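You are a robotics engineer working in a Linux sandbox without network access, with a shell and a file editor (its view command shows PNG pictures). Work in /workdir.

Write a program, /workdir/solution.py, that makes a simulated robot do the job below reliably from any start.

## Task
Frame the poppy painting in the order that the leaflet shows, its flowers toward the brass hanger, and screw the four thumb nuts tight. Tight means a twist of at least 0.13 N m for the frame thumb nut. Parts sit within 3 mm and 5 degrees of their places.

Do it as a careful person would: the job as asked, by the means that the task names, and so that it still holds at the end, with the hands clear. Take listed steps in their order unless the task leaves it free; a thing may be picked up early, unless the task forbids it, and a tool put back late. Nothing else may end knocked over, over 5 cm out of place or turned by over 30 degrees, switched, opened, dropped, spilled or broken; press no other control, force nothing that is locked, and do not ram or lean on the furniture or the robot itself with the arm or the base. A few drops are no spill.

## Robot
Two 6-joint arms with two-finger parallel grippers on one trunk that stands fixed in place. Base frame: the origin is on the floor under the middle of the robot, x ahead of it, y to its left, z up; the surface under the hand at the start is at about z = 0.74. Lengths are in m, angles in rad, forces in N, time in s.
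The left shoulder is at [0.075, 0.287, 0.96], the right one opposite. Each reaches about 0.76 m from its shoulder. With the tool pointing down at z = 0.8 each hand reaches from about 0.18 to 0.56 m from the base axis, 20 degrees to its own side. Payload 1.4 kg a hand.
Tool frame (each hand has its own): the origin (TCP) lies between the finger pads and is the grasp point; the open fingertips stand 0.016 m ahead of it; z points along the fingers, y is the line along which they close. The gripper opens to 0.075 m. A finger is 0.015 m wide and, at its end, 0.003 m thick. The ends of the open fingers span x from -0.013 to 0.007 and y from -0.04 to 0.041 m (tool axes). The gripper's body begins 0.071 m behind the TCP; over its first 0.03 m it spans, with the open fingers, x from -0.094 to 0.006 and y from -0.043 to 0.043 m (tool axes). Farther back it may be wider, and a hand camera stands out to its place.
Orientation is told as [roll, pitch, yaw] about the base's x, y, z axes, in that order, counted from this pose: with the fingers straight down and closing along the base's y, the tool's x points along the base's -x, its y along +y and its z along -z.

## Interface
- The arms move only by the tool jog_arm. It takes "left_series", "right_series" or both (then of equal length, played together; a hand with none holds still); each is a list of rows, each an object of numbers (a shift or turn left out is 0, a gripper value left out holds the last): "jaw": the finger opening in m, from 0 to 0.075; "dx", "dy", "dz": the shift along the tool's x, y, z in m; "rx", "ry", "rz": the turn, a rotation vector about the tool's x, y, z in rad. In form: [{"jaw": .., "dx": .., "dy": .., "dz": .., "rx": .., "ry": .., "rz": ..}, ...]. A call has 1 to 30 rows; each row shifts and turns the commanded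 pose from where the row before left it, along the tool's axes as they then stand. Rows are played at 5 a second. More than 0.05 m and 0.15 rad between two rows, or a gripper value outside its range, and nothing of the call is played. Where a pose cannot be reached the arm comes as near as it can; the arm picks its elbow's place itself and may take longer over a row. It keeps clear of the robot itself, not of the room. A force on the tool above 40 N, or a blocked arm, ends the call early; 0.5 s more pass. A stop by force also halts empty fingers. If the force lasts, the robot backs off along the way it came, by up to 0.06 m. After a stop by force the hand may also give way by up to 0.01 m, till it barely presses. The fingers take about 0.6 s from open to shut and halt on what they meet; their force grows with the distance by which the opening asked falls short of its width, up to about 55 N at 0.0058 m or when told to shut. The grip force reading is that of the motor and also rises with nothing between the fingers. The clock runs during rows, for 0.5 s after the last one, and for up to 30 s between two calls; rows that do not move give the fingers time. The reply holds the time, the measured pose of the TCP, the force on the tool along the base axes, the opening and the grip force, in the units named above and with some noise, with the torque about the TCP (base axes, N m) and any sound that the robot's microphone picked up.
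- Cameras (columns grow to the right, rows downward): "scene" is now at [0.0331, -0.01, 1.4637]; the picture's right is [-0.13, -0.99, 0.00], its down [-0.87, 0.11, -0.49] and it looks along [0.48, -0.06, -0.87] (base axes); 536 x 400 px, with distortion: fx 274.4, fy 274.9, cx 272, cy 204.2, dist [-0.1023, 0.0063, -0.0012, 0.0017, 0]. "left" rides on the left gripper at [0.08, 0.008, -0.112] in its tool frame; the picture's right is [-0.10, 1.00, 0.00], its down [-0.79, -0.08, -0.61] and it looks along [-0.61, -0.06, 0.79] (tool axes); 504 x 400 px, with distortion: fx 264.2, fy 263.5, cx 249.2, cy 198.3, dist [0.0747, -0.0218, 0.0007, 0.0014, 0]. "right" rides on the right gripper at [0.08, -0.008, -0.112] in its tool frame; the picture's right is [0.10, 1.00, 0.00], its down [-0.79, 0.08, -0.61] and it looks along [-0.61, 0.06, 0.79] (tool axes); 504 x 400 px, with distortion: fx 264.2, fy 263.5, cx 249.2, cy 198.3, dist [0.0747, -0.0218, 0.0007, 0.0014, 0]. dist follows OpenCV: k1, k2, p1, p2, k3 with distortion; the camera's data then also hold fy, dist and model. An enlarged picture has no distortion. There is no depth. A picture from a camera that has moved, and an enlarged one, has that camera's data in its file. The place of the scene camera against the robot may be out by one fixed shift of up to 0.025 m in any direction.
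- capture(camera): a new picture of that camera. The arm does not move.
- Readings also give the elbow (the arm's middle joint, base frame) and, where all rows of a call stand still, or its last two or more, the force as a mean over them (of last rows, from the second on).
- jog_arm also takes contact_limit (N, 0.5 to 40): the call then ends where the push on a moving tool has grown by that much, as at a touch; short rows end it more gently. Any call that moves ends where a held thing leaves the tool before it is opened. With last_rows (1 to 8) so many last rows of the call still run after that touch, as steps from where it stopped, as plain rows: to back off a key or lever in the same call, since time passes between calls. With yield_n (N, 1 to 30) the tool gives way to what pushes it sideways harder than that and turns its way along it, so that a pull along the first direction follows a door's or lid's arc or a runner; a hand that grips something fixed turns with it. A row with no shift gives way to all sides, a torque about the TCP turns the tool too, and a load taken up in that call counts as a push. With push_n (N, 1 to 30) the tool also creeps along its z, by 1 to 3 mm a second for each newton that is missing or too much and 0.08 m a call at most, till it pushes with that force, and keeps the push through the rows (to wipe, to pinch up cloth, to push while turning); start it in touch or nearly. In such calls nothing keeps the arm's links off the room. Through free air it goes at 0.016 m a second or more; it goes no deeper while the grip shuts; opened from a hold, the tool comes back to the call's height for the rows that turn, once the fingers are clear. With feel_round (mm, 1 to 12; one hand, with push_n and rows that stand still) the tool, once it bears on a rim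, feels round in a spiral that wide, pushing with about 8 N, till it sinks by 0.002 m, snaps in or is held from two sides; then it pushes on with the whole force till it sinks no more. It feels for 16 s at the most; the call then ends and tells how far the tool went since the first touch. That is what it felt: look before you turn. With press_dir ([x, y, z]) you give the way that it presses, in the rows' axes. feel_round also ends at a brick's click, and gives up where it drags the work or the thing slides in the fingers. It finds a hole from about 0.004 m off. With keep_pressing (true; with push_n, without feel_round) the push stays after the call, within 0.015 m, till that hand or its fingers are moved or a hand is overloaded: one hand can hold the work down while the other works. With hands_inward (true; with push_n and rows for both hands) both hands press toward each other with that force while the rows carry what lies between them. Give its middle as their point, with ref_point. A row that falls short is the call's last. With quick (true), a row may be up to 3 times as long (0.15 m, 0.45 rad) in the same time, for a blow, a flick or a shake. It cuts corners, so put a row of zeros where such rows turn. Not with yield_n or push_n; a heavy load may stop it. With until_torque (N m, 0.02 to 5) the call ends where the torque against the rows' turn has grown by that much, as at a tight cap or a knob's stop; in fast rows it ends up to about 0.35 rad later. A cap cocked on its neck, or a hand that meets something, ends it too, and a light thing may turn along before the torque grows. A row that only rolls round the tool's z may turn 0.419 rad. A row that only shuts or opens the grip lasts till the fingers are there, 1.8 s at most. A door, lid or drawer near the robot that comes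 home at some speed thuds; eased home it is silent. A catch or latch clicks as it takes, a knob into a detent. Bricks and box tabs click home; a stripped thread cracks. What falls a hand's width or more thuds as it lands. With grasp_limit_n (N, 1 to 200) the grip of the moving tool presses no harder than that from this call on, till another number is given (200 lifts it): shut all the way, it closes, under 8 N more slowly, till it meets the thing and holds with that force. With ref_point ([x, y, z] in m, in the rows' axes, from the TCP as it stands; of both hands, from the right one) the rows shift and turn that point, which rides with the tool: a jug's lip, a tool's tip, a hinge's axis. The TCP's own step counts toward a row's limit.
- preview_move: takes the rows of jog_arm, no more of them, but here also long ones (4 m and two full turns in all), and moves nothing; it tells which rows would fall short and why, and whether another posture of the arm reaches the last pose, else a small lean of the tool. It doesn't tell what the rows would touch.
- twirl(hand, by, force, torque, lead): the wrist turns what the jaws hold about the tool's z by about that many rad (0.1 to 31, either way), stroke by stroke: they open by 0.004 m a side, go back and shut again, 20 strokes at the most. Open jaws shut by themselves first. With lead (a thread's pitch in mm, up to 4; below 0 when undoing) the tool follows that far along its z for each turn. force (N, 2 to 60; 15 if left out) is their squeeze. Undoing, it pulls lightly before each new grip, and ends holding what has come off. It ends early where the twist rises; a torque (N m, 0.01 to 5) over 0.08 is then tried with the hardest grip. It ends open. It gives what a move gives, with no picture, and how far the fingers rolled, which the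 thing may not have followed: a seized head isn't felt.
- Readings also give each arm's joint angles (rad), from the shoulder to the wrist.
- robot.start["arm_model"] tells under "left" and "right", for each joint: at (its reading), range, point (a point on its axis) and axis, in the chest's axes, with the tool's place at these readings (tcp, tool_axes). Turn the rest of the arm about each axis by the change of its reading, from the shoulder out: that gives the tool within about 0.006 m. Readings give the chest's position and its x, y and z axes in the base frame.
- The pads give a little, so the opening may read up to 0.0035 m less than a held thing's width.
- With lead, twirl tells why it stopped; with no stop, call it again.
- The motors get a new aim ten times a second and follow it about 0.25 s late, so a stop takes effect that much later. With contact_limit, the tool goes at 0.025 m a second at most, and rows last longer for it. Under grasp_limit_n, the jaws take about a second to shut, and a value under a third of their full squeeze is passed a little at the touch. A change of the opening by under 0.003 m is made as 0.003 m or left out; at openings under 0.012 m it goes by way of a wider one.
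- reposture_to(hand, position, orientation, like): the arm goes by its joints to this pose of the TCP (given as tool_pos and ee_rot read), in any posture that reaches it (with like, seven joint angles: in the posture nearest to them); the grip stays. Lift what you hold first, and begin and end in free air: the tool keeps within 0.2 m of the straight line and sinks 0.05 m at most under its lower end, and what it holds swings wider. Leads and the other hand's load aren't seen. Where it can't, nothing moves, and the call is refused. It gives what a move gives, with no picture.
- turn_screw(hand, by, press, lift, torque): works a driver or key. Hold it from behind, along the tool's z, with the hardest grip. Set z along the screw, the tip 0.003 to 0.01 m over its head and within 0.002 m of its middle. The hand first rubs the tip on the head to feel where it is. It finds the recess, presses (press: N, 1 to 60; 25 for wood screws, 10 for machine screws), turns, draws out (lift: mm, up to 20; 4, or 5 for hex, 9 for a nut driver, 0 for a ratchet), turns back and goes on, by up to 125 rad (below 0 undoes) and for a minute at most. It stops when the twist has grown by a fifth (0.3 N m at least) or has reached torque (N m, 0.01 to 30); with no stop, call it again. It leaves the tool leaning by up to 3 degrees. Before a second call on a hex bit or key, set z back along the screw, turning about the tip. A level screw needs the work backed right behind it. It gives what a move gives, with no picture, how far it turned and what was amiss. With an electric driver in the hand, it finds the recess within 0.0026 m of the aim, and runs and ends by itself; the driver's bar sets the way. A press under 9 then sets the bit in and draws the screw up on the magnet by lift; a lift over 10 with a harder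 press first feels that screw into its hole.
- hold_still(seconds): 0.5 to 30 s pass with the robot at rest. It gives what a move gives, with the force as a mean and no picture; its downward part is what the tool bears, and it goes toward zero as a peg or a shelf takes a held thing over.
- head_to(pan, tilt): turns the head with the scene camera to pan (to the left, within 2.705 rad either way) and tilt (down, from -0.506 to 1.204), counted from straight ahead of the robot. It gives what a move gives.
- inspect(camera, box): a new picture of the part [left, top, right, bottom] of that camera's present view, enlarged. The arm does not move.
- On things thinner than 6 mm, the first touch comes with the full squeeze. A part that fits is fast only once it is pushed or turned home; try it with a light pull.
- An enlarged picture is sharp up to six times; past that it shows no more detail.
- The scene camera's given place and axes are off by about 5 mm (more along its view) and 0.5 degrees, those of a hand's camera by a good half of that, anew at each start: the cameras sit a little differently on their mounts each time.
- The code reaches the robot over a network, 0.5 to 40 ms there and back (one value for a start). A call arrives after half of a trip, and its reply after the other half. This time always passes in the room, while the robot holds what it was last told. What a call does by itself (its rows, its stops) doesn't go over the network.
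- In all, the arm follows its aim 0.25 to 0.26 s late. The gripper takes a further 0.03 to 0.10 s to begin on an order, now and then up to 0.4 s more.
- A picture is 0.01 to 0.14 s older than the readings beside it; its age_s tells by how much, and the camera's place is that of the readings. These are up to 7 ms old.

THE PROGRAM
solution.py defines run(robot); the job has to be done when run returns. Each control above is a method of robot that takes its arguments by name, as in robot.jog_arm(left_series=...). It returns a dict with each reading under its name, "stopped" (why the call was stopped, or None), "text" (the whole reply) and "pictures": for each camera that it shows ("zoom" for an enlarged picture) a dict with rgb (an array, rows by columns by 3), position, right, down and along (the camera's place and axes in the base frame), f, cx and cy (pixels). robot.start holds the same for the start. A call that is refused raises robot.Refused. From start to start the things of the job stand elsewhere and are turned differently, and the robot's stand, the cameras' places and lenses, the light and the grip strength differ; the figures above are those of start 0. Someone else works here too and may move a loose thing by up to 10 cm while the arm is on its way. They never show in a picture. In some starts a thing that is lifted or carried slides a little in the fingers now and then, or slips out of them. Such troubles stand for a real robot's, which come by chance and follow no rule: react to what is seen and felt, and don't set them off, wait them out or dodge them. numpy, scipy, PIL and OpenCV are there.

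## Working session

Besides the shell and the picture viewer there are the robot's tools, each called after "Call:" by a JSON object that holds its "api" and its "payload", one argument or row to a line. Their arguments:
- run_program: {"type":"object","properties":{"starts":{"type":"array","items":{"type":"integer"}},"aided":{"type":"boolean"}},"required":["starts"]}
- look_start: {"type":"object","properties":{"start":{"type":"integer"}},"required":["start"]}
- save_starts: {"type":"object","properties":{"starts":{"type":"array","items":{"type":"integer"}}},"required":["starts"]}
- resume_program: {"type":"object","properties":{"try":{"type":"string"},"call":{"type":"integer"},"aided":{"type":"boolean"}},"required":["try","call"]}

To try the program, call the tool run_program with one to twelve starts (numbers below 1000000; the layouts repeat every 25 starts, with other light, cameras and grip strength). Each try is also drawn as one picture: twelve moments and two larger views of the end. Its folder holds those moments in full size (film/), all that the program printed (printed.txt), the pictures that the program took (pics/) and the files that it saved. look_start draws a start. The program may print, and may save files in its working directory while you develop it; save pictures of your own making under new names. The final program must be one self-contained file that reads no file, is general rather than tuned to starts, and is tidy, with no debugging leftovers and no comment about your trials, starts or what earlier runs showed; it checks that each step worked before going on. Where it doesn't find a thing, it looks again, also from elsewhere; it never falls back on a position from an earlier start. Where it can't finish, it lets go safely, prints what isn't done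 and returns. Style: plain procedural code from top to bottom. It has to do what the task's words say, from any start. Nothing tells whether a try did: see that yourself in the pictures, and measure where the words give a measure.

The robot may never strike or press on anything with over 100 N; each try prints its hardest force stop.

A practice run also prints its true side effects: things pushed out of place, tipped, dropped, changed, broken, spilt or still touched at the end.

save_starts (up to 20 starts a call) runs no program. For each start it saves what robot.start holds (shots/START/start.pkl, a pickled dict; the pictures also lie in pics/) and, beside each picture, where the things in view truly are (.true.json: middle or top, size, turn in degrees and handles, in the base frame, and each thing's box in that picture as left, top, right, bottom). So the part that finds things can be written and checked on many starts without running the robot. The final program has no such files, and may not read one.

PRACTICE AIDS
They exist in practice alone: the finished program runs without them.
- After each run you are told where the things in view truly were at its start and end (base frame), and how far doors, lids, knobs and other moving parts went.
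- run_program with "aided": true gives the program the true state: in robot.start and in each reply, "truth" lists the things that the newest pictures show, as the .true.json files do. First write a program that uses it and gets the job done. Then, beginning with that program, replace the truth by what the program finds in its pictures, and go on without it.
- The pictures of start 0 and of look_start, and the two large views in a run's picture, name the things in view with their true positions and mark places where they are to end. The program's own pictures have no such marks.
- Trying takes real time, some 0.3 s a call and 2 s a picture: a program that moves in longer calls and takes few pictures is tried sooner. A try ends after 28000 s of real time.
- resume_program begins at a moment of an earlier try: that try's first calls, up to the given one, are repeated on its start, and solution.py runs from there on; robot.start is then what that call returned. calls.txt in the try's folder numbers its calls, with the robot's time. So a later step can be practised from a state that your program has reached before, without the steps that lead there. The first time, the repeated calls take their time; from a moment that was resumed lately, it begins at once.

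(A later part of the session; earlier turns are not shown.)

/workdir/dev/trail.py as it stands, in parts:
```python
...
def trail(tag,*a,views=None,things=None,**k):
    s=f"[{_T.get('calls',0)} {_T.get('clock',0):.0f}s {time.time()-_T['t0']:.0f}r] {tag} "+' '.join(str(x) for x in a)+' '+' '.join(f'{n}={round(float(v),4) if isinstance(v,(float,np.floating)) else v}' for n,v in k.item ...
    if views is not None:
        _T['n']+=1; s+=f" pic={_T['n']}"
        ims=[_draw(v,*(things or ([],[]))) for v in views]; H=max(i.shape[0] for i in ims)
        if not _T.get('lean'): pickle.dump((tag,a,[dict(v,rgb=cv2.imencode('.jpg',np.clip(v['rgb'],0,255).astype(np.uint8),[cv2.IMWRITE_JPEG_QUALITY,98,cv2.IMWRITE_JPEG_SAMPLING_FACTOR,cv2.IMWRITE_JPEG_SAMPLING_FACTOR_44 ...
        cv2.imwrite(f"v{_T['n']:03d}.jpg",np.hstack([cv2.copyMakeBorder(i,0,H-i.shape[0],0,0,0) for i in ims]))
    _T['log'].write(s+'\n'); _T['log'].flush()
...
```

```bash
cd /workdir/dev && cat nut.py; cat t31.py; cat ed.py res.sh mk.sh chk.py dbg.py show.py
```

```text
# ---------------------------------------------------------------- the nuts

NUT_JAW, NUT_LEAN = 0.04, 0.26
HEADINGS = np.radians(np.arange(-150, 151, 5))
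LEANS = (NUT_LEAN, 0.38, 0.5, 0.1, -0.05, 0.62, 0.74, 0.82, 0.88, 0.92, 0.95, 0.98)
PITCH, FREE_TURNS, SEATED, MOST_TURNS = 0.0008, 5.2, 5.9, 12
TIGHT = 0.21


def nut_grips(foot, headings, lean):
    """Tool poses round a nut. The fingertips stay low, unless the hand leans so far that its camera needs the room."""
    R, higher = tool_axes(headings, lean), 0.05 * max(lean - 0.88, 0)
    corner = spin(2, headings) @ [0.0045 * lean + 0.4 * higher - 0.0068, 0, 0.0028 + higher]
    return pose(foot + corner - R @ [0.006, 0, TIP], R)


def stud(k, height=FRAME_TOP):
    return apply(W.parts['back']['T'], SQUARE[k] * [STUD_X, STUD_Y, 0] + height * UP)


def nut_pick(hand, foot, things, leans=LEANS):
    """The ease, heading and lean of the best way to straddle a nut. Small leans come first."""
    headings, best = bearing(hand, foot) + HEADINGS, (0.0, 0.0, 0.0)
    for lean in leans:
        low = nut_grips(foot, headings, lean)
        score = ease(hand, [(low, NUT_JAW, things), (shifted(low, 0.06 * UP), NUT_JAW, things)])
        k = (np.minimum(score, 0.7) - 0.1 * np.abs(HEADINGS)).argmax()
        if score[k] > best[0]:
            best = (score[k], headings[k], lean)
        if best[0] > 0.4:
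            break
    return best


def widest_stroke(hand, foot, things):
    """The lean, and the first and last heading, of the longest turn that the hand can make round a nut."""
    headings, best = bearing(hand, foot) + HEADINGS, (0.0, 0.0, 0.0)
    for lean in LEANS[:3]:
        able = ease(hand, [(nut_grips(foot, headings, lean), NUT_JAW, things)]) > 0.15
        for first, last in np.flatnonzero(np.diff(np.r_[0, able, 0])).reshape(-1, 2):
            if headings[last - 1] - headings[first] > best[1] - best[2] + 0.3:
                best = (lean, headings[last - 1], headings[first])
    return best


def see_nut(hand, foot, reach):
    """How far a nut stands from where it is expected, as the hand's camera shows it. None if it does not show."""
    top = foot + NUT_H * UP
    view = enlarge(hand, top + SQUARE * (reach + 0.012))
    near = find_brass(view, top, reach) if reach > 0.01 else top
    seen, clarity = find_nut(view, find_nut(view, near, min(reach, 0.008))[0], 0.004)
    trail('nut seen', (seen - top) * 1000, clarity=clarity, views=[view], things=([part('nut', pose(seen - NUT_H * UP))], []))
    return seen - top if clarity > 0.7 and norm(seen - top) < reach + 0.012 else None


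def sight_nut(hand, foot, reach):
    """Make the hand's pose agree with a nut's. From a low angle the nut's top cannot be measured."""
    arm = W.arms[hand]
    ray = foot + NUT_H * UP - (tool(hand) @ arm.camera)[:3, 3]
    shift = see_nut(hand, foot, reach) if -ray[2] > 0.33 * norm(ray) else None
    if shift is not None:
        arm.fix = pose(-shift) @ arm.fix
    return shift is not None


def straddle(hand, foot, heading, lean):
    """Bring the open fingers down on either side of a nut."""
    T = nut_grips(foot, heading, lean)
    use(hand)
    travel(hand, shifted(T, 0.065 * UP), NUT_JAW)
    if not sight_nut(hand, foot, 0.02):
        raise Setback('a nut is not where it was')
    for height in (0.016, 0.002):
        line(hand, shifted(T, height * UP), 0.007)
        take_up_miss(hand, 0.8)
        sight_nut(hand, foot, 0.008)
    line(hand, T, 0.003)
    trail('straddle', miss_of(hand, T) * 1000)


def touch_down(hand, T):
    """Lower the tool to a pose and on, until what it holds bears on something."""
    line(hand, T, 0.003)
    for _ in range(5):
        before = tool(hand)[2, 3]
        rise(hand, -0.004, 0.002)
        trail('down', (before - tool(hand)[2, 3]) * 1000)
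        if before - tool(hand)[2, 3] < 0.0018:
            return
    raise Setback('the nut meets nothing where it is put down')


def lift_nut(hand, name, heading, lean):
    arm = W.arms[hand]
    straddle(hand, place_of(name), heading, lean)
    grasp(hand, 2 * NUT_R, 25)
    load = inv(tool(hand)) @ W.parts[name]['T']
    arm.load = (name, shifted(load, [0, -load[1, 3], 0]))
    rise(hand, 0.05)


def fetch(hand, name, heading, lean):
    """Bring a nut that can only be reached with a low hand to a free place nearer by."""
    things = obstacles([name])
    places = place_of(name) + lattice((0.35, 0.0125), (0.25, 0.0125), (0, 1))
    places = places[(np.abs(reach_to(hand, places) - 0.44) < 0.08) & (np.abs(places[:, 1]) < 0.4)]
    places = places[distance(places + 0.005 * UP, things, 0.04) > 0.035]
    headings = np.array([bearing(hand, place) for place in places])
    score = ease(hand, [(nut_grips(places, headings, angle), NUT_JAW, things) for angle in (lean, NUT_LEAN)])
    k = (np.minimum(score, 0.6) - norm(places - place_of(name), axis=1)).argmax()
    trail('FETCH', name, lean, places[k] * 1000, score[k])
    if score[k] <= 0:
        raise Setback('there is no room to put a nut down')
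    lift_nut(hand, name, heading, lean)
    T = nut_grips(places[k], headings[k], lean)
    travel(hand, shifted(T, 0.04 * UP))
    touch_down(hand, shifted(T, 0.002 * UP))
    W.arms[hand].load = None
    set_jaw(hand, NUT_JAW, 3)
    W.parts[name]['T'] = pose(places[k])
    rise(hand, 0.06)


def take_nut(hand):
    """Pick up the loose nut that is easiest to get at."""
    for _ in range(2):
        picks = {name: nut_pick(hand, place_of(name), obstacles([name])) for name in W.parts if W.parts[name]['kind'] == 'nut'}
        names = [name for name in picks if picks[name][0] > 0]
        if not names:
            raise Setback('no loose nut is within reach')
        name = min(names, key=lambda name: abs(picks[name][2] - NUT_LEAN) + reach_to(hand, place_of(name)))
        trail('NUT', name, place_of(name) * 1000, picks[name])
        if picks[name][2] == NUT_LEAN:
            return lift_nut(hand, name, *picks[name][1:])
        fetch(hand, name, *picks[name][1:])
    raise Setback('a nut could not be brought near enough')


def measure_nut(hand):
    """See how the held nut sits in the fingers."""
    name = W.arms[hand].load[0]
    shift = see_nut(hand, place_of(name), 0.008)
    if shift is not None:
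        W.parts[name]['T'] = pose(place_of(name) + shift)
        hold(hand, name)


def put_nut(hand, k):
    """Touch the frame with the held nut to learn its height, then slip it over a stud and let go."""
    arm = W.arms[hand]
    name, heading = arm.load[0], nut_pick(hand, stud(k, STUD_H), obstacles(arm.load[:1]), [NUT_LEAN])[1]
    R, ahead = tool_axes(heading, NUT_LEAN), rz(heading)[:, 0]
    beside = W.parts['back']['T'][:3, :3] @ (SQUARE[k] * [-0.03, -0.003, 0])

    def over(height, aside):
        return pose(stud(k, height) + aside - R @ arm.load[1][:3, 3], R)

    def foot():
        """The height of the nut's foot. Under pressure the links take up a sixth of what the readings fall short."""
        return place_of(name)[2] - TABLE + (tool(hand)[2, 3] - intended(hand)[2, 3]) / 6

    def sight_stud():
        view = enlarge(hand, stud(k) + SQUARE * 0.03)
        shift, score = find_pin(view, stud(k), STUD_R, STUD_H - FRAME_TOP, 0.009)
        trail('pin', shift * 1000, score=score, views=[view], things=([dict(W.parts['back'], T=shifted(W.parts['back']['T'], shift))], []))
        if score > 0.4:
            arm.fix = pose(-shift) @ arm.fix

    travel(hand, over(STUD_H + 0.025, beside))
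    first_sight(hand, 'back')
    measure_nut(hand)
    line(hand, over(FRAME_TOP + 0.012, beside), 0.008)
    take_up_miss(hand)
    touch_down(hand, over(FRAME_TOP, beside))
    trail('touch', (foot() - FRAME_TOP) * 1000, (tool(hand)[2, 3] - intended(hand)[2, 3]) * 1000)
    arm.fix = pose((FRAME_TOP - foot()) * UP) @ arm.fix
    line(hand, over(STUD_H + 0.015, beside), 0.008)
    for along in (0, 0.0012, -0.0012, 0, 0.0024, -0.0024, 0.0006, -0.0006, 0.0018, -0.0018):
        def goal():
            return over(STUD_H + 0.013, along * ahead)

        measure_nut(hand)
        settle(hand, goal, 0.014 * UP, lambda: norm(miss_of(hand, goal(), arm.load[1][:3, 3])[:2]) < 0.0006, sight_stud)
        trail('over stud', miss_of(hand, goal(), arm.load[1][:3, 3]) * 1000)
        carry_loads()
        rise(hand, STUD_H - 0.011 - foot(), 0.003)
        trail('ON STUD', along, (foot() - STUD_H) * 1000, (place_of(name) - stud(k, STUD_H)) * 1000)
        true_nut(stud(k), k)
        if -0.0082 < foot() - STUD_H < -0.0034:
            break
        rise(hand, 0.025, 0.008)
    else:
        raise Setback('the nut does not go over its stud')
    arm.load = None
    set_jaw(hand, NUT_JAW, 3)
    del W.parts[name]
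    W.laid.append(name)
    W.turned[k] = 0.0
    rod = [*(SQUARE[k, :2] * [STUD_X, STUD_Y]), NUT_R, FRAME_TOP + COLLAR_H, FRAME_TOP + NUT_H, PAINT['brass']]
    W.parts['back']['rods'] = np.vstack([W.parts['back']['rods'], rod])
    rise(hand, 0.03)


def screw(hand, k):
    """Run a nut down in light strokes. Then turn it with the hardest grip, bit by bit, until the wrist feels it tight."""
    arm = W.arms[hand]
    lean, first, last = widest_stroke(hand, stud(k), obstacles(['back']))
    trail('SCREW', k, lean, first, last)
    if first - last < 1.0:
        raise Setback('there is no room to turn a nut')
    marks, shifts = np.linspace(last, first, 4), np.zeros((4, 3))

    def foot():
        return stud(k) + UP * max(0.005 - PITCH * W.turned[k] / (2 * np.pi), 0)

    def sweep(start, end, step, jaw=None, lower=0.0):
        headings = np.linspace(start, end, int(abs(end - start) / step) + 2)[1:]
        feet = foot() - lower * UP + np.column_stack([np.interp(headings, marks, shift) for shift in shifts.T])
        return through(hand, nut_grips(feet, headings, lean), jaw, quick=step > 0.12)

    def look(i):
        shift = see_nut(hand, foot() + shifts[i], 0.008)
        return np.zeros(3) if shift is None else shift

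    straddle(hand, foot(), marks[1], lean)
    for i, j in ((1, 0), (0, 2), (2, 3)):
        sweep(marks[i], marks[j], 0.3)
        shifts[j] += look(j)
    trail('shifts', shifts.ravel() * 1000)
    now, free, rise_in_twist = first, [0.08], 0.0
    while rise_in_twist < TIGHT:
        if W.turned[k] > MOST_TURNS * 2 * np.pi:
            raise Setback('a nut does not get tight')
        if now < first:
            sweep(now, first, 0.36, NUT_JAW)
            shifts += look(3)
        hard = W.turned[k] > FREE_TURNS * 2 * np.pi - 0.5
        grasp(hand, 2 * NUT_R, 200 if hard else 8)
        now, stop = first, None
        while now > last + 0.05 and rise_in_twist < TIGHT and not stop:
            step = 2 * np.pi if not hard else 0.3 if W.turned[k] < SEATED * 2 * np.pi else 0.16
            step = min(step, now - last)
            stop = sweep(now, now - step, 0.1 if hard else 0.3, lower=0.002 * (W.turned[k] == 0))
            now, W.turned[k] = now - step, W.turned[k] + step
            rise_in_twist = (arm.twist - np.clip(np.median(free), 0.05, 0.12)) * hard
            free.append(arm.twist)
            trail('TURN', k, '%.2f' % (W.turned[k] / 2 / np.pi), now, twist=arm.twist, rise=rise_in_twist, jaw=arm.jaw)
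        set_jaw(hand, NUT_JAW, 2)
        true_nut(stud(k), k)
    W.tight.append(k)
    rise(hand, 0.05)
    first_sight(hand, 'back')


def fasten(hand):
    """Put a nut on one more stud and screw it tight. If no bare stud is near enough, slide the frame first."""
    def bare():
        return [k for k in range(4) if k not in W.tight]

    def stroke(k, B):
        foot = apply(B, SQUARE[k] * [STUD_X, STUD_Y, 0] + FRAME_TOP * UP)
        _, first, last = widest_stroke(hand, foot, obstacles(['back']))
        return (first - last) * (nut_pick(hand, foot + 0.01 * UP, obstacles(['back']), [NUT_LEAN])[0] > 0.15)

    def ending(poses):
        far = np.maximum(reach_to(hand, apply_each(poses, SQUARE[bare()] * [STUD_X, STUD_Y, 0])) - 0.5, 0)
        return 20 * far.min(-1) + np.minimum(6 * far, 0.25 + far).sum(-1)

    started = [k for k in bare() if k in W.turned]
    if not started and not W.arms[hand].load and max(stroke(k, W.parts['back']['T']) for k in bare()) < 2.4:
        slide_back(ending, lambda B: 0.05 * sum(4 - stroke(k, B) for k in bare()))
    k = max(started or bare(), key=lambda k: stroke(k, W.parts['back']['T']))
    if not started:
        if not W.arms[hand].load:
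            take_nut(hand)
        mark(f'nut{len(W.tight)}_held')
        put_nut(hand, k)
        mark(f'nut{len(W.tight)}_on')
    screw(hand, k)
    mark(f'nut{len(W.tight) - 1}_tight')
from t30 import *
def loc(v,T,movers,others,wide):
    v=dict(v)
    def sh(m):
        v['T']=inv(m)@v['T']; return inv(m)@T
    if wide:
        turns=lattice((0,1),(0,1),(0,1),(wide,0.013),(wide,0.013),(wide*0.8,0.03)); turns[:,3:]=turns[:,3:]@v['T'][:3,:3].T
        T=sh(best_motion(v,movers,others,v['T'][:3,3],turns,3)[0])
        T=sh(align([v],movers,others,T[:3,3],[wide/12]*3+[wide/5]*3,(10,6))[0])
    m,share,count,_=align([v],movers,others,T[:3,3],[0.003]*3+[0.006]*3,(7,4,3,2)); T=sh(m)
    return v,T,share,count
def planar(thing,v,others,reach):
    mv=lattice((reach,0.003),(reach,0.003),(0,1),(0,1),(0,1),(8*reach,0.03))
    eye=v['T'][:3,3]; X=outline(v,[thing],others)[0]
    piv=X.mean(0) if len(X) else thing['T'][:3,3]
    m,s=best_motion(v,[thing],others,piv,mv,3)
    t=dict(thing,T=m@thing['T'])
    m2,share,count,_=align([v],[t],others,piv,[0.004,0.004,1e-5,1e-5,1e-5,0.04],(10,6,4,3))
    return dict(t,T=m2@t['T']),share,count
def new(v,T0,movers,others,k):
    v1,T,share,count=loc(v,T0,movers,others,0.04); first=(share,count)
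    if not (share>0.5 and count>30): v1,T=v,T0
    rest=movers[:k]+movers[k+1:]+others; th=movers[k]
    m,s,c,_=align([v1],[th],rest,th['T'][:3,3],[0.005,0.005,1e-5,1e-5,1e-5,0.04],(12,8,5,3)); t=dict(th,T=m@th['T'])
    v2,T2,share,count=loc(v1,T,[t],rest,0); w=''
    if share<0.75:
        tb,_,_=planar(th,v,rest,0.024)
        vb,Tb,sb,cb=loc(v,T0,[tb],rest,0)
        if sb>share+0.05: v2,T2,share,count,t,w=vb,Tb,sb,cb,tb,'P'
    return first,share,count,gap(T0,T2),gap(th['T'],t['T']),w
for run in sys.argv[1:]:
    for c in cases(run):
        odd=norm(c[3][:3])>0.012 or norm(c[3][3:])>0.035 or c[6]<0.62
        if not odd and c[0]%5: continue
        v,T0,movers,others,k=setup(run,*c[:4]); f,s,n,off,mv,w=new(v,T0,movers,others,k)
        if odd or s<c[6]-0.05: print(run[9:],c[0],c[2],f'old {c[6]:.2f}/{c[7]} {norm(c[3][:3])*1e3:.0f}/{norm(c[3][3:])*1e3:.0f} new {s:.2f}/{n} {norm(off[:3])*1e3:.0f}/{norm(off[3:])*1e3:.0f} part {norm(mv[:2])*1e3:.0f}/{mv[5]*1e3:.0f}',w,flush=True)
def sub(f,a,b,n=1):
    f='/workdir/dev/'+f
    s=open(f).read(); assert s.count(a)>=1,(f,a); assert n!=1 or s.count(a)==1,(f,a,s.count(a)); open(f,'w').write(s.replace(a,b))
#!/bin/bash
# res.sh RUN TAG [extra python line]
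cat > res.py <<P

def run(robot):
    robot = unmark(robot, '$1', '$2')
    try:
        ${3:-pass}
        work()
        print('The painting is framed and the four nuts are tight.')
    except Setback as trouble:
        print('Stopped', trouble)
    trail('END', W.laid, W.tight, W.setbacks)
P
./mk.sh geo kin vis ctl plan act find shove lay nut trail main res; grep "MARK $2 " ../runs/$1/trail.txt
#!/bin/bash
cd /workdir/dev; for f in "$@"; do cat $f.py; done > ../solution.py; python3 -m py_compile ../solution.py
import symtable,builtins,sys,ast
f=sys.argv[1] if len(sys.argv)>1 else '/workdir/solution.py'
src=open(f).read(); top=symtable.symtable(src,f,'exec')
defined={s.get_name() for s in top.get_symbols() if s.is_assigned() or s.is_imported() or s.is_namespace()}|set(dir(builtins))
used=set()
def walk(t):
    for s in t.get_symbols():
        if s.is_referenced() and (s.is_global() or t is top):
            used.add(s.get_name())
            if s.get_name() not in defined: print('undefined',s.get_name(),'in',t.get_name())
    for c in t.get_children(): walk(c)
walk(top)
print('unused',sorted(n for n in defined-used-set(dir(builtins))))
names=[n.name for n in ast.parse(src).body if isinstance(n,ast.FunctionDef)]
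print('dups',{n for n in names if names.count(n)>1})
import json,sys,glob,pickle
import numpy as np, cv2
from util import loadpic,grid
np.set_printoptions(precision=4,suppress=True,linewidth=180)
def load(*names):
    g={}
    exec(''.join(open('/workdir/dev/'+n+'.py').read() for n in names),g)
    return g
def draw(g,view,things,others=[],s=1.0):
    im=cv2.resize(np.clip(view['rgb'],0,255).astype(np.uint8)[:,:,::-1].copy(),None,fx=s,fy=s,interpolation=cv2.INTER_CUBIC)
    X,n,step=g['outline'](view,things,others)
    if len(X):
        f,st,us=g['find_edges'](view,X,n,step,3)
        for uv,a,b,c in zip(g['project'](view,X),f,st,us):
            col=(255,0,255) if not c else (0,255,0) if b>0.2 and abs(a)<0.9 else (0,0,255)
            cv2.circle(im,tuple(np.round(((uv+0.5)*s-0.5)*16).astype(int).tolist()),16,col,-1,cv2.LINE_AA,4)
    return im

def loadv(run,n):
    tag,a,views,things,tools=pickle.load(open(sorted(glob.glob(f'/workdir/runs/{run}*'))[0]+f'/v{n:03d}.pkl','rb'))
    for v in views:
        v['rgb']=cv2.imdecode(v['rgb'],1).astype(np.float32)
        if v['blind'] is not None: v['blind']=np.unpackbits(v['blind']).reshape(v['rgb'].shape[:2]).astype(np.float32)
    return tag,a,views,things,tools

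def tile(ims,cols,f='/tmp/a.png'):
    W_=max(i.shape[1] for i in ims); H=max(i.shape[0] for i in ims)
    ims=[cv2.copyMakeBorder(i,0,H-i.shape[0],0,W_-i.shape[1],0) for i in ims]
    while len(ims)%cols: ims.append(ims[0]*0)
    cv2.imwrite(f,np.vstack([np.hstack(ims[i:i+cols]) for i in range(0,len(ims),cols)]))
import sys,cv2,numpy as np
# show.py run cols scale n n n ...
run=sys.argv[1]; cols=int(sys.argv[2]); s=float(sys.argv[3])
import glob
d=sorted(glob.glob(f'/workdir/runs/{run}*'))[0]
ims=[]
for n in sys.argv[4:]:
    for k in (range(int(n.split('-')[0]),int(n.split('-')[-1])+1)):
        im=cv2.imread(f'{d}/v{k:03d}.jpg')
        if im is None: continue
        im=cv2.resize(im,None,fx=s,fy=s,interpolation=cv2.INTER_AREA); cv2.putText(im,str(k),(4,16),0,0.55,(255,255,255),2); ims.append(im)
W=max(i.shape[1] for i in ims); H=max(i.shape[0] for i in ims)
ims=[cv2.copyMakeBorder(i,0,H-i.shape[0],0,W-i.shape[1],0) for i in ims]
while len(ims)%cols: ims.append(ims[0]*0)
cv2.imwrite('/tmp/a.png',np.vstack([np.hstack(ims[i:i+cols]) for i in range(0,len(ims),cols)]))
```

```bash
cd /workdir/dev && cat t30.py; ls ../runs | tail -30; ls ../runs/038_start104 | head -30; df -h /workdir | tail -1; du -sh ../runs
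```

```text
from dbg import *
import re,sys,time
g=load('geo','kin','vis'); globals().update(g)
def cases(run):
    L=open(f'/workdir/runs/{run}/trail.txt').read().split('\n')
    for i,l in enumerate(L):
        m=re.search(r"\[(\d+) .*refit (\S+) \[.*pic=(\d+)",l)
        if m and 'locate' in L[i-1] and 'locate' in L[i+1] and L[i-1].split()[0]==l.split()[0]==L[i+1].split()[0]:
            j=i-2 if 'locate' in L[i-2] and L[i-2].split()[0]==l.split()[0] else i-1
            a=re.search(r"locate (\w+) share=(\S+) count=(\d+) off=\[(.*?)\] pic=(\d+)",L[j]); b=re.search(r"locate (\w+) share=(\S+) count=(\d+) off=\[(.*?)\] pic=(\d+)",L[i+1])
            yield int(a[5]),a[1],m[2],np.array(a[4].split(),float)/1000,float(a[2]),int(a[3]),float(b[2]),int(b[3])
def setup(run,pic,hand,name,off):
    tag,a,views,things,tools=loadv(run,pic); T0=tools[hand][0]
    T1=pose(T0[:3,3]+off[:3],turn(off[3:])@T0[:3,:3]); v=dict(views[0],T=T0@inv(T1)@views[0]['T'])
    k=[t['kind'] for t in things[0]].index(name)
    return v,T0,things[0],things[1],k
if __name__=='__main__':
    run=sys.argv[1]; ims=[]
    for c in cases(run):
        if c[0] in map(int,sys.argv[2:]):
            v,T0,movers,others,k=setup(run,*c[:4]); ims.append(draw(g,v,movers,others))
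    tile(ims,3)
031_start69
031_start70
031_start71
031_start73
032_start2
032_start21
032_start24
033_start2
034_start2
035_start2
036_start11
036_start12
036_start19
036_start2
036_start7
037_start11
037_start19
037_start2
038_start100
038_start101
038_start103
038_start104
038_start105
038_start106
038_start107
038_start108
038_start109
038_start110
038_start111
038_start112
calls.txt
film
film.png
mark_cream.pkl
mark_cream_laid.pkl
mark_cream_over.pkl
mark_frame.pkl
mark_frame_laid.pkl
mark_frame_over.pkl
mark_gilt.pkl
mark_gilt_laid.pkl
mark_gilt_over.pkl
mark_nut0_held.pkl
mark_nut0_on.pkl
mark_nut0_tight.pkl
mark_nut1_held.pkl
mark_nut1_on.pkl
mark_nut1_tight.pkl
mark_nut2_held.pkl
mark_nut2_on.pkl
mark_nut2_tight.pkl
mark_painting.pkl
mark_painting_laid.pkl
mark_painting_over.pkl
mark_pane.pkl
mark_pane_laid.pkl
mark_pane_over.pkl
mark_placed.pkl
mark_ready.pkl
mark_red.pkl
/dev/vda        252G  8.2G   73G  11% /
6.7G	../runs
```

View /workdir/start0/pics/000_scene.png

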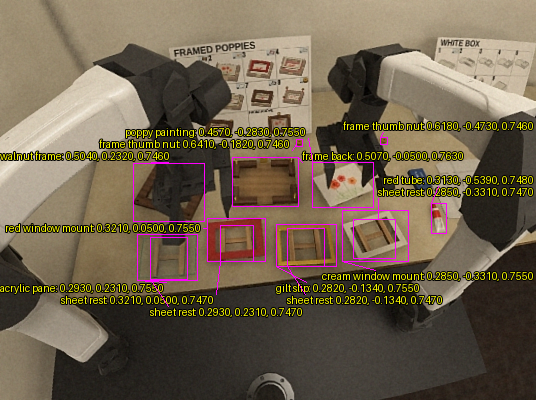

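```bash
cd /workdir/runs && for r in 038_start103 038_start108 038_start109 038_start110 038_start111 038_start104 038_start105 038_start112; do echo == $r; python3 - $r <<'P'
import re,sys
L=open(sys.argv[1]+'/trail.txt').read().split('\n')
turns=[];yaws=[]
for l in L:
    m=re.search(r'TURN (\d) (\S+) .*twist=(\S+) rise=(\S+)',l)
    if m: turns.append((float(m[2]),float(m[3])))
    m=re.search(r'TRUE nut.* back \[(.*?)\] (\S+)',l)
    if m: yaws.append((m[1].split(),m[2]))
    if re.search(r'MARK nut\d_tight',l):
        print([f'{a:.2f}:{b:.2f}' for a,b in turns[-7:]], [y[1] for y in yaws[1:][:1]+yaws[-3:]]); turns=[];yaws=[]
P
done
```

```text
== 038_start103
['5.97:0.10', '6.00:0.05', '6.02:0.11', '6.05:0.14', '6.07:0.16', '6.10:0.23', '6.13:0.36'] ['-137.0', '-141.0', '-142.0', '-145.0']
['5.96:0.11', '5.98:0.09', '6.01:0.05', '6.04:0.07', '6.06:0.12', '6.09:0.28', '6.11:0.32'] ['-145.0', '-143.0', '-143.0', '-143.0']
['6.02:0.14', '6.05:0.10', '6.07:0.10', '6.10:0.14', '6.13:0.11', '6.15:0.25', '6.18:0.33'] ['69.0', '71.0', '71.0', '71.0']
['6.09:0.09', '6.12:0.09', '6.14:0.10', '6.17:0.11', '6.19:0.11', '6.22:0.21', '6.24:0.32'] ['71.0', '65.0', '65.0', '65.0']
== 038_start108
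['5.96:0.08', '5.98:0.10', '6.01:0.11', '6.03:0.15', '6.06:0.17', '6.08:0.21', '6.11:0.31'] ['-102.0', '-102.0', '-102.0', '-103.0']
['5.96:0.06', '5.98:0.09', '6.01:0.12', '6.03:0.10', '6.06:0.16', '6.08:0.30', '6.11:0.34'] ['72.0', '73.0', '73.0', '72.0']
['6.23:0.13', '6.25:0.11', '6.28:0.10', '6.30:0.13', '6.33:0.19', '6.35:0.20', '6.38:0.45'] ['72.0', '71.0', '71.0', '73.0']
['6.01:0.10', '6.03:0.12', '6.06:0.13', '6.08:0.16', '6.11:0.23', '6.13:0.30', '6.16:0.43'] ['99.0', '99.0', '100.0', '99.0']
== 038_start109
['5.98:0.16', '6.01:0.05', '6.03:0.04', '6.06:0.05', '6.08:0.18', '6.11:0.16', '6.13:0.37'] ['-141.0', '-142.0', '-143.0', '-143.0']
['5.93:0.11', '5.96:0.09', '5.98:0.07', '6.01:0.07', '6.03:0.09', '6.06:0.22', '6.08:0.40'] ['-143.0', '-141.0', '-140.0', '-142.0']
['5.96:0.07', '5.98:0.03', '6.01:0.11', '6.03:0.23', '6.06:0.29', '6.08:0.27', '6.11:0.40'] ['101.0', '101.0', '101.0', '99.0']
['5.98:0.11', '6.01:0.08', '6.03:0.11', '6.06:0.08', '6.08:0.17', '6.11:0.27', '6.13:0.35'] ['99.0', '96.0', '95.0', '95.0']
== 038_start110
['6.00:0.12', '6.02:0.03', '6.05:0.06', '6.07:0.09', '6.10:0.12', '6.13:0.18', '6.15:0.40'] ['-95.0', '-95.0', '-94.0', '-94.0']
['6.05:0.04', '6.07:0.13', '6.10:0.12', '6.13:0.01', '6.15:0.19', '6.18:0.22', '6.20:0.35'] ['83.0', '83.0', '83.0', '83.0']
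['6.05:0.06', '6.07:0.08', '6.10:0.13', '6.13:0.10', '6.15:0.06', '6.18:0.20', '6.20:0.37'] ['83.0', '85.0', '86.0', '86.0']
== 038_start111
['6.00:0.09', '6.02:0.07', '6.05:0.11', '6.07:0.09', '6.10:0.13', '6.13:0.21', '6.15:0.32'] ['-101.0', '-101.0', '-101.0', '-101.0']
['6.02:0.05', '6.05:0.06', '6.07:0.15', '6.10:0.19', '6.13:0.05', '6.15:0.18', '6.18:0.34'] ['2.0', '4.0', '5.0', '4.0']
['6.05:0.12', '6.07:0.06', '6.10:0.13', '6.13:0.12', '6.15:0.15', '6.18:0.18', '6.20:0.40'] ['4.0', '4.0', '5.0', '5.0']
['6.07:0.09', '6.10:0.12', '6.13:0.12', '6.15:0.14', '6.18:0.24', '6.20:0.18', '6.23:0.48'] ['107.0', '109.0', '109.0', '109.0']
== 038_start104
['6.02:0.11', '6.05:0.10', '6.07:0.12', '6.10:0.23', '6.13:0.29', '6.15:0.29', '6.18:0.42'] ['-59.0', '-62.0', '-62.0', '-70.0']
['5.97:0.03', '6.00:0.10', '6.02:0.10', '6.05:0.14', '6.07:0.17', '6.10:0.27', '6.13:0.31'] ['33.0', '35.0', '35.0', '35.0']
['6.00:0.06', '6.02:0.08', '6.05:0.10', '6.07:0.09', '6.10:0.11', '6.13:0.16', '6.15:0.30'] []
== 038_start105
['5.96:0.08', '5.98:0.06', '6.01:0.08', '6.03:0.15', '6.06:0.20', '6.08:0.21', '6.11:0.39'] ['-95.0', '-94.0', '-94.0', '-95.0']
['5.96:0.10', '5.98:0.10', '6.01:0.09', '6.03:0.09', '6.06:0.12', '6.08:0.22', '6.11:0.32'] ['133.0', '134.0', '134.0', '128.0']
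['5.93:0.08', '5.96:0.03', '5.98:0.11', '6.01:0.14', '6.03:0.23', '6.06:0.24', '6.08:0.36'] ['128.0', '125.0', '125.0', '124.0']
== 038_start112
['6.07:0.10', '6.10:0.13', '6.13:0.11', '6.15:0.15', '6.18:0.19', '6.20:0.28', '6.23:0.40'] ['-84.0', '-84.0', '-83.0', '-83.0']
['6.07:0.08', '6.10:0.09', '6.13:0.12', '6.15:0.18', '6.18:0.23', '6.20:0.22', '6.23:0.37'] ['82.0', '84.0', '84.0', '83.0']
['6.07:0.14', '6.10:0.14', '6.13:0.14', '6.15:0.15', '6.18:0.25', '6.20:0.30', '6.23:0.38'] ['83.0', '82.0', '80.0', '78.0']
```

```bash
cd /workdir/runs && for n in painting pane red cream gilt frame; do echo $n; cat 038_*/trail.txt | python3 -c "
import sys,re,numpy as np
L=sys.stdin.read().split('\n');S=[]
for i,l in enumerate(L[:-1]):
    m=re.search(r'refit $n \[.*share=(\S+) count=(\d+)',l)
    if m and ' over ' in L[i+1]: S.append((float(m[1]),int(m[2])))
S=np.array(S); print(len(S),np.percentile(S[:,0],[0,2,10,25,50,90]).round(2),np.percentile(S[:,1],[0,2,10,50]))
"; done; grep -h " over " 038_*/trail.txt | wc -l; grep -h "NUDGE" 038_*/trail.txt | awk '{print $5}' | sort | uniq -c
```

```text
painting
25 [0.27 0.27 0.53 0.75 0.77 0.89] [ 69.    70.44 132.6  208.  ]
pane
16 [0.49 0.49 0.63 0.8  0.92 0.93] [133.  133.3 172.5 346.5]
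red
17 [0.47 0.48 0.52 0.55 0.6  0.7 ] [110.   112.88 121.4  158.  ]
cream
16 [0.58 0.58 0.58 0.61 0.66 0.9 ] [110.  110.6 114.5 157. ]
gilt
15 [0.47 0.47 0.49 0.52 0.55 0.63] [ 99.  107.4 129.4 140. ]
frame
50 [0.74 0.74 0.84 0.87 0.9  0.96] [103. 103. 112. 118.]
287
      1 cream
      6 gilt
      4 painting
      6 red
```

```bash
cd /workdir/runs && for r in 038_start103 038_start106 038_start108 038_start109 038_start110 038_start111 038_start104 038_start105 038_start112; do echo == $r; grep -E "\] (down|touch|ON STUD|TRUE nut)" $r/trail.txt | python3 -c "
import sys,re
s='';prev=''
for l in sys.stdin:
    l=l.split('] ',1)[1].strip()
    if l.startswith('down'): s+=' d%.1f'%float(l.split()[1])
    elif l.startswith('touch'): s+=' T %.1f sf %.1f'%tuple(map(float,l.split()[1:3]))
    elif l.startswith('ON'): s+=' | a=%.1f h=%.1f'%(float(l.split()[2])*1000,float(l.split()[3]))
    elif prev.startswith('ON'):
        z=re.search(r'\[(.*?)\]',l)[1].split(',')[2]; s+=' z='+z.strip()
    elif s: print(s); s=''
    prev=l
print(s)
"; done
```

```text
== 038_start103
 d6.9 d0.6 T -4.9 sf 2.7 | a=0.0 h=0.6 z=0.792 | a=1.2 h=-4.8 z=0.787
 d1.6 T -1.1 sf 2.5 | a=0.0 h=-5.1 z=0.787
 d2.9 d1.1 T -1.5 sf 5.6 | a=0.0 h=-5.6 z=0.787
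 d3.0 d2.4 d0.2 d0.1 T -6.7 sf -2.1 | a=0.0 h=-3.9 z=0.787

== 038_start106
 d0.9 T -0.7 sf 2.8 | a=0.0 h=-5.1 z=0.787
 d3.3 d0.3 T -2.8 sf 4.4 | a=0.0 h=-0.4 z=0.792 | a=1.2 h=-3.4 z=0.792 | a=-1.2 h=-2.9 z=0.792 | a=0.0 h=-3.2 z=0.792 | a=2.4 h=-3.4 z=0.792
== 038_start108
 d2.2 d0.1 T -1.0 sf 6.1 | a=0.0 h=-5.4 z=0.787
 d4.0 d0.2 T -3.6 sf 3.9 | a=0.0 h=0.9 z=0.792 | a=1.2 h=-5.1 z=0.787
 d2.7 d1.8 T -6.1 sf 1.7 | a=0.0 h=0.8 z=0.792 | a=1.2 h=-5.6 z=0.787
 d1.2 d0.9 T -0.5 sf 3.1 | a=0.0 h=-5.2 z=0.787

== 038_start109
 d3.4 d3.8 d0.2 T -6.5 sf 4.5 | a=0.0 h=0.3 z=0.792 | a=1.2 h=0.3 z=0.792 | a=-1.2 h=0.2 z=0.792 | a=0.0 h=0.5 z=0.792 | a=2.4 h=-5.9 z=0.787
 d0.8 T -1.5 sf 2.2 | a=0.0 h=-5.0 z=0.787
 d4.6 d0.5 T -3.1 sf 4.1 | a=0.0 h=0.0 z=0.792 | a=1.2 h=-5.7 z=0.787
 d2.6 d3.7 d0.2 d0.7 T -2.5 sf 1.3 | a=0.0 h=-2.1 z=0.792 | a=1.2 h=-1.7 z=0.792 | a=-1.2 h=-1.4 z=0.792 | a=0.0 h=-1.9 z=0.792 | a=2.4 h=-2.0 z=0.792 | a=-2.4 h=-2.5 z=0.791 | a=0.6 h=-2.1 z=0.792 | a=-0.6 h=-1.5 z=0.792 | a=1.8 h=-1.8 z=0.792 | a=-1.8 h=-1.9 z=0.792 d3.2 d0.2 T -5.4 sf 2.2 | a=0.0 h=0.2 z=0.792 | a=1.2 h=0.4 z=0.792 | a=-1.2 h=0.4 z=0.792 | a=0.0 h=0.3 z=0.792 | a=2.4 h=-5.4 z=0.787

== 038_start110
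 d0.9 T -1.3 sf 2.3 | a=0.0 h=-4.7 z=0.787
 d3.9 d0.3 T -3.8 sf 3.6 | a=0.0 h=-0.3 z=0.792 | a=1.2 h=-5.1 z=0.787
 d4.7 d2.1 d0.1 T -4.7 sf 6.2 | a=0.0 h=-5.6 z=0.787
 d1.9 d0.5 d0.2 T -3.8 sf 0.2 | a=0.0 h=-4.7 z=0.787

== 038_start111
 d3.8 d0.4 T 0.4 sf 7.2 | a=0.0 h=-6.3 z=0.787
 d2.4 d2.4 d1.6 T -5.9 sf 5.1 | a=0.0 h=-0.0 z=0.792 | a=1.2 h=-0.4 z=0.792 | a=-1.2 h=-0.6 z=0.792 | a=0.0 h=-0.4 z=0.792 | a=2.4 h=-6.3 z=0.787
 d3.6 d3.8 d3.3 d0.4 T -8.1 sf 6.6 | a=0.0 h=0.2 z=0.792 | a=1.2 h=-5.5 z=0.787
 d4.3 d3.0 d0.6 d4.2 d1.8 T -4.9 sf 2.5 | a=0.0 h=-3.3 z=0.787 | a=1.2 h=-4.1 z=0.787

== 038_start104
 d4.5 d1.9 d0.3 T -3.5 sf 7.3 | a=0.0 h=-0.1 z=0.792 | a=1.2 h=-5.9 z=0.787
 d0.2 T -0.7 sf 2.8 | a=0.0 h=-4.3 z=0.787
 d2.7 d1.0 d4.2 d0.3 d3.1 d0.3 T -2.7 sf 4.5 | a=0.0 h=1.2 | a=1.2 h=1.1 | a=-1.2 h=1.1 | a=0.0 h=-4.8
== 038_start105
 d4.0 d0.2 T 0.4 sf 7.2 | a=0.0 h=-5.9 z=0.787
 d1.1 T -1.6 sf 2.1 | a=0.0 h=0.5 z=0.792 | a=1.2 h=-5.0 z=0.787
 d4.0 d2.9 d0.1 d3.6 d3.4 d1.2 T -5.8 sf 5.4 | a=0.0 h=0.1 z=0.792 | a=1.2 h=-0.2 z=0.792 | a=-1.2 h=-0.2 z=0.792 | a=0.0 h=0.3 z=0.792 | a=2.4 h=-6.0 z=0.787

== 038_start112
 d2.9 d1.2 T -0.4 sf 5.5 | a=0.0 h=-5.1 z=0.787
 d2.9 d0.6 d3.0 d2.6 d0.2 T -5.4 sf 5.8 | a=0.0 h=0.4 z=0.792 | a=1.2 h=-5.3 z=0.787
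 d2.8 d0.6 d4.4 d0.4 T -5.3 sf 2.4 | a=0.0 h=-4.5 z=0.787
```

```bash
cd /workdir/runs && cat 038_*/trail.txt | python3 -c "
import sys,re,numpy as np
L=sys.stdin.read().split('\n')
for i,l in enumerate(L):
    if '] touch' in l:
        j=i
        while 'nut seen' not in L[j]: j-=1
        k=i
        while 'nut seen' not in L[k]: k+=1
        p=i
        while '] pin' not in L[p]: p+=1
        e=i; a=None
        while 'MARK' not in L[e] and 'SETBACK' not in L[e]:
            if 'ON STUD' in L[e]: a=L[e].split('ON STUD')[1].split()[0]
            e+=1
        f=lambda s:np.array(re.search(r'\[([-\d. e+]*)\] (clarity|score)',s)[1].split(),float)
        print('first',f(L[j]).round(1),L[j].split('clarity=')[1][:4],'T %.1f'%float(l.split('touch')[1].split()[0]),'second',f(L[k]).round(1),'pin',f(L[p]).round(1),'along',a)
"
```

```text
first [ 3.4  3.  -3.8] 0.90 T -4.9 second [ 0.1  0.  -0.1] pin [2.7 3.  0. ] along 0.0012
first [ 0.6  0.9 -0.4] 0.91 T -1.1 second [-0.2 -0.3  0.3] pin [0.4 1.6 0. ] along 0
first [ 0.9  1.1 -0.3] 0.90 T -1.5 second [-0.2 -0.1  0.1] pin [0.6 0.9 0. ] along 0
first [ 4.7  3.5 -3.4] 0.90 T -6.7 second [0.2 0.1 0. ] pin [ 8.2 -2.9  0. ] along 0
first [ 3.6  2.7 -2.8] 0.88 T -3.5 second [-0.1 -0.  -0.1] pin [2.2 2.2 0. ] along 0.0012
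first [ 0.1 -0.   0.9] 0.9  T -0.7 second [-0.   0.   0.3] pin [-0.5 -0.3  0. ] along 0
first [ 1.   0.8 -1.1] 0.90 T -2.7 second [-0.1 -0.1  0.1] pin [1.7 1.2 0. ] along 0
first [0.6 0.8 0.2] 0.89 T 0.4 second [-0.1 -0.   0.3] pin [-0.7  2.3  0. ] along 0
first [ 1.9  2.6 -0.9] 0.91 T -1.6 second [ 0.1  0.2 -0.4] pin [-0.1  1.4  0. ] along 0.0012
first [ 4.2  3.3 -4.2] 0.93 T -5.8 second [-0.3 -0.1  0.2] pin [3.6 1.2 0. ] along 0.0024
first [ 1.3  0.5 -1.2] 0.9  T -0.7 second [-0.2  0.1  0.2] pin [-0.2  1.7  0. ] along 0
first [ 2.1  2.2 -1.9] 0.90 T -2.8 second [ 0.4  0.3 -0.6] pin [1.9 1.2 0. ] along 0.0024
first [ 1.5  1.1 -0.9] 0.86 T -1.0 second [ 0.   0.1 -0. ] pin [-0.1  1.6  0. ] along 0
first [ 4.6  2.7 -4. ] 0.90 T -3.6 second [ 0.   0.1 -0.1] pin [2.  2.3 0. ] along 0.0012
first [ 3.4  0.9 -2.7] 0.90 T -6.1 second [-0.1  0.  -0. ] pin [ 5.2 -4.3  0. ] along 0.0012
first [-1.8 -0.8 -0.4] 0.91 T -0.5 second [0.  0.1 0. ] pin [0.7 0.9 0. ] along 0
first [ 3.8  3.6 -3.4] 0.91 T -6.5 second [-0.1  0.1 -0.2] pin [2.7 2.6 0. ] along 0.0024
first [ 1.2  2.  -0.7] 0.90 T -1.5 second [ 0.1  0.1 -0.1] pin [0.8 1.7 0. ] along 0
first [ 0.5  0.6 -0.6] 0.89 T -3.1 second [ 0.1  0.3 -0.1] pin [0.8 1.5 0. ] along 0.0012
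first [ 4.1  3.  -4. ] 0.91 T -2.5 second [-0.1 -0.1 -0. ] pin [0.4 1.4 0. ] along -0.0018
first [-0.1 -0.2  0. ] 0.93 T -5.4 second [0.  0.1 0. ] pin [2.3 3.  0. ] along 0.0024
first [ 0.8  0.8 -0.6] 0.88 T -1.3 second [-0.  -0.1  0.1] pin [0.5 2.1 0. ] along 0
first [ 1.1  0.8 -1.9] 0.92 T -3.8 second [ 1.   0.4 -0.9] pin [ 0.4 -0.1  0. ] along 0.0012
first [ 3.3  3.1 -3.3] 0.88 T -4.7 second [0.2 0.1 0. ] pin [2.6 1.  0. ] along 0
first [ 1.3  0.4 -0.4] 0.87 T -3.8 second [0.4 0.  0. ] pin [ 8.8 -8.3  0. ] along 0
first [0.2 0.3 0.2] 0.87 T 0.4 second [ 0.5  0.3 -0.5] pin [0.7 0.9 0. ] along 0
first [ 4.4  3.5 -4. ] 0.86 T -5.9 second [-0.1 -0.2  0.2] pin [1.1 4.  0. ] along 0.0024
first [ 5.9  2.6 -5.1] 0.85 T -8.1 second [0.  0.1 0.1] pin [4.6 2.5 0. ] along 0.0012
first [ 2.4  2.  -2.6] 0.90 T -4.9 second [-0.9 -0.9  1.4] pin [1.1 1.5 0. ] along 0.0012
first [ 0.9  1.2 -1.1] 0.86 T -0.4 second [-0.4 -0.3  0.2] pin [1.6 2.  0. ] along 0
first [ 2.8  3.8 -3.5] 0.93 T -5.4 second [0.2 0.2 0. ] pin [-1.5  0.5  0. ] along 0.0012
first [ 3.9  3.1 -4.3] 0.86 T -5.3 second [-0.1  0.   0.1] pin [-0.5 -0.2  0. ] along 0
```

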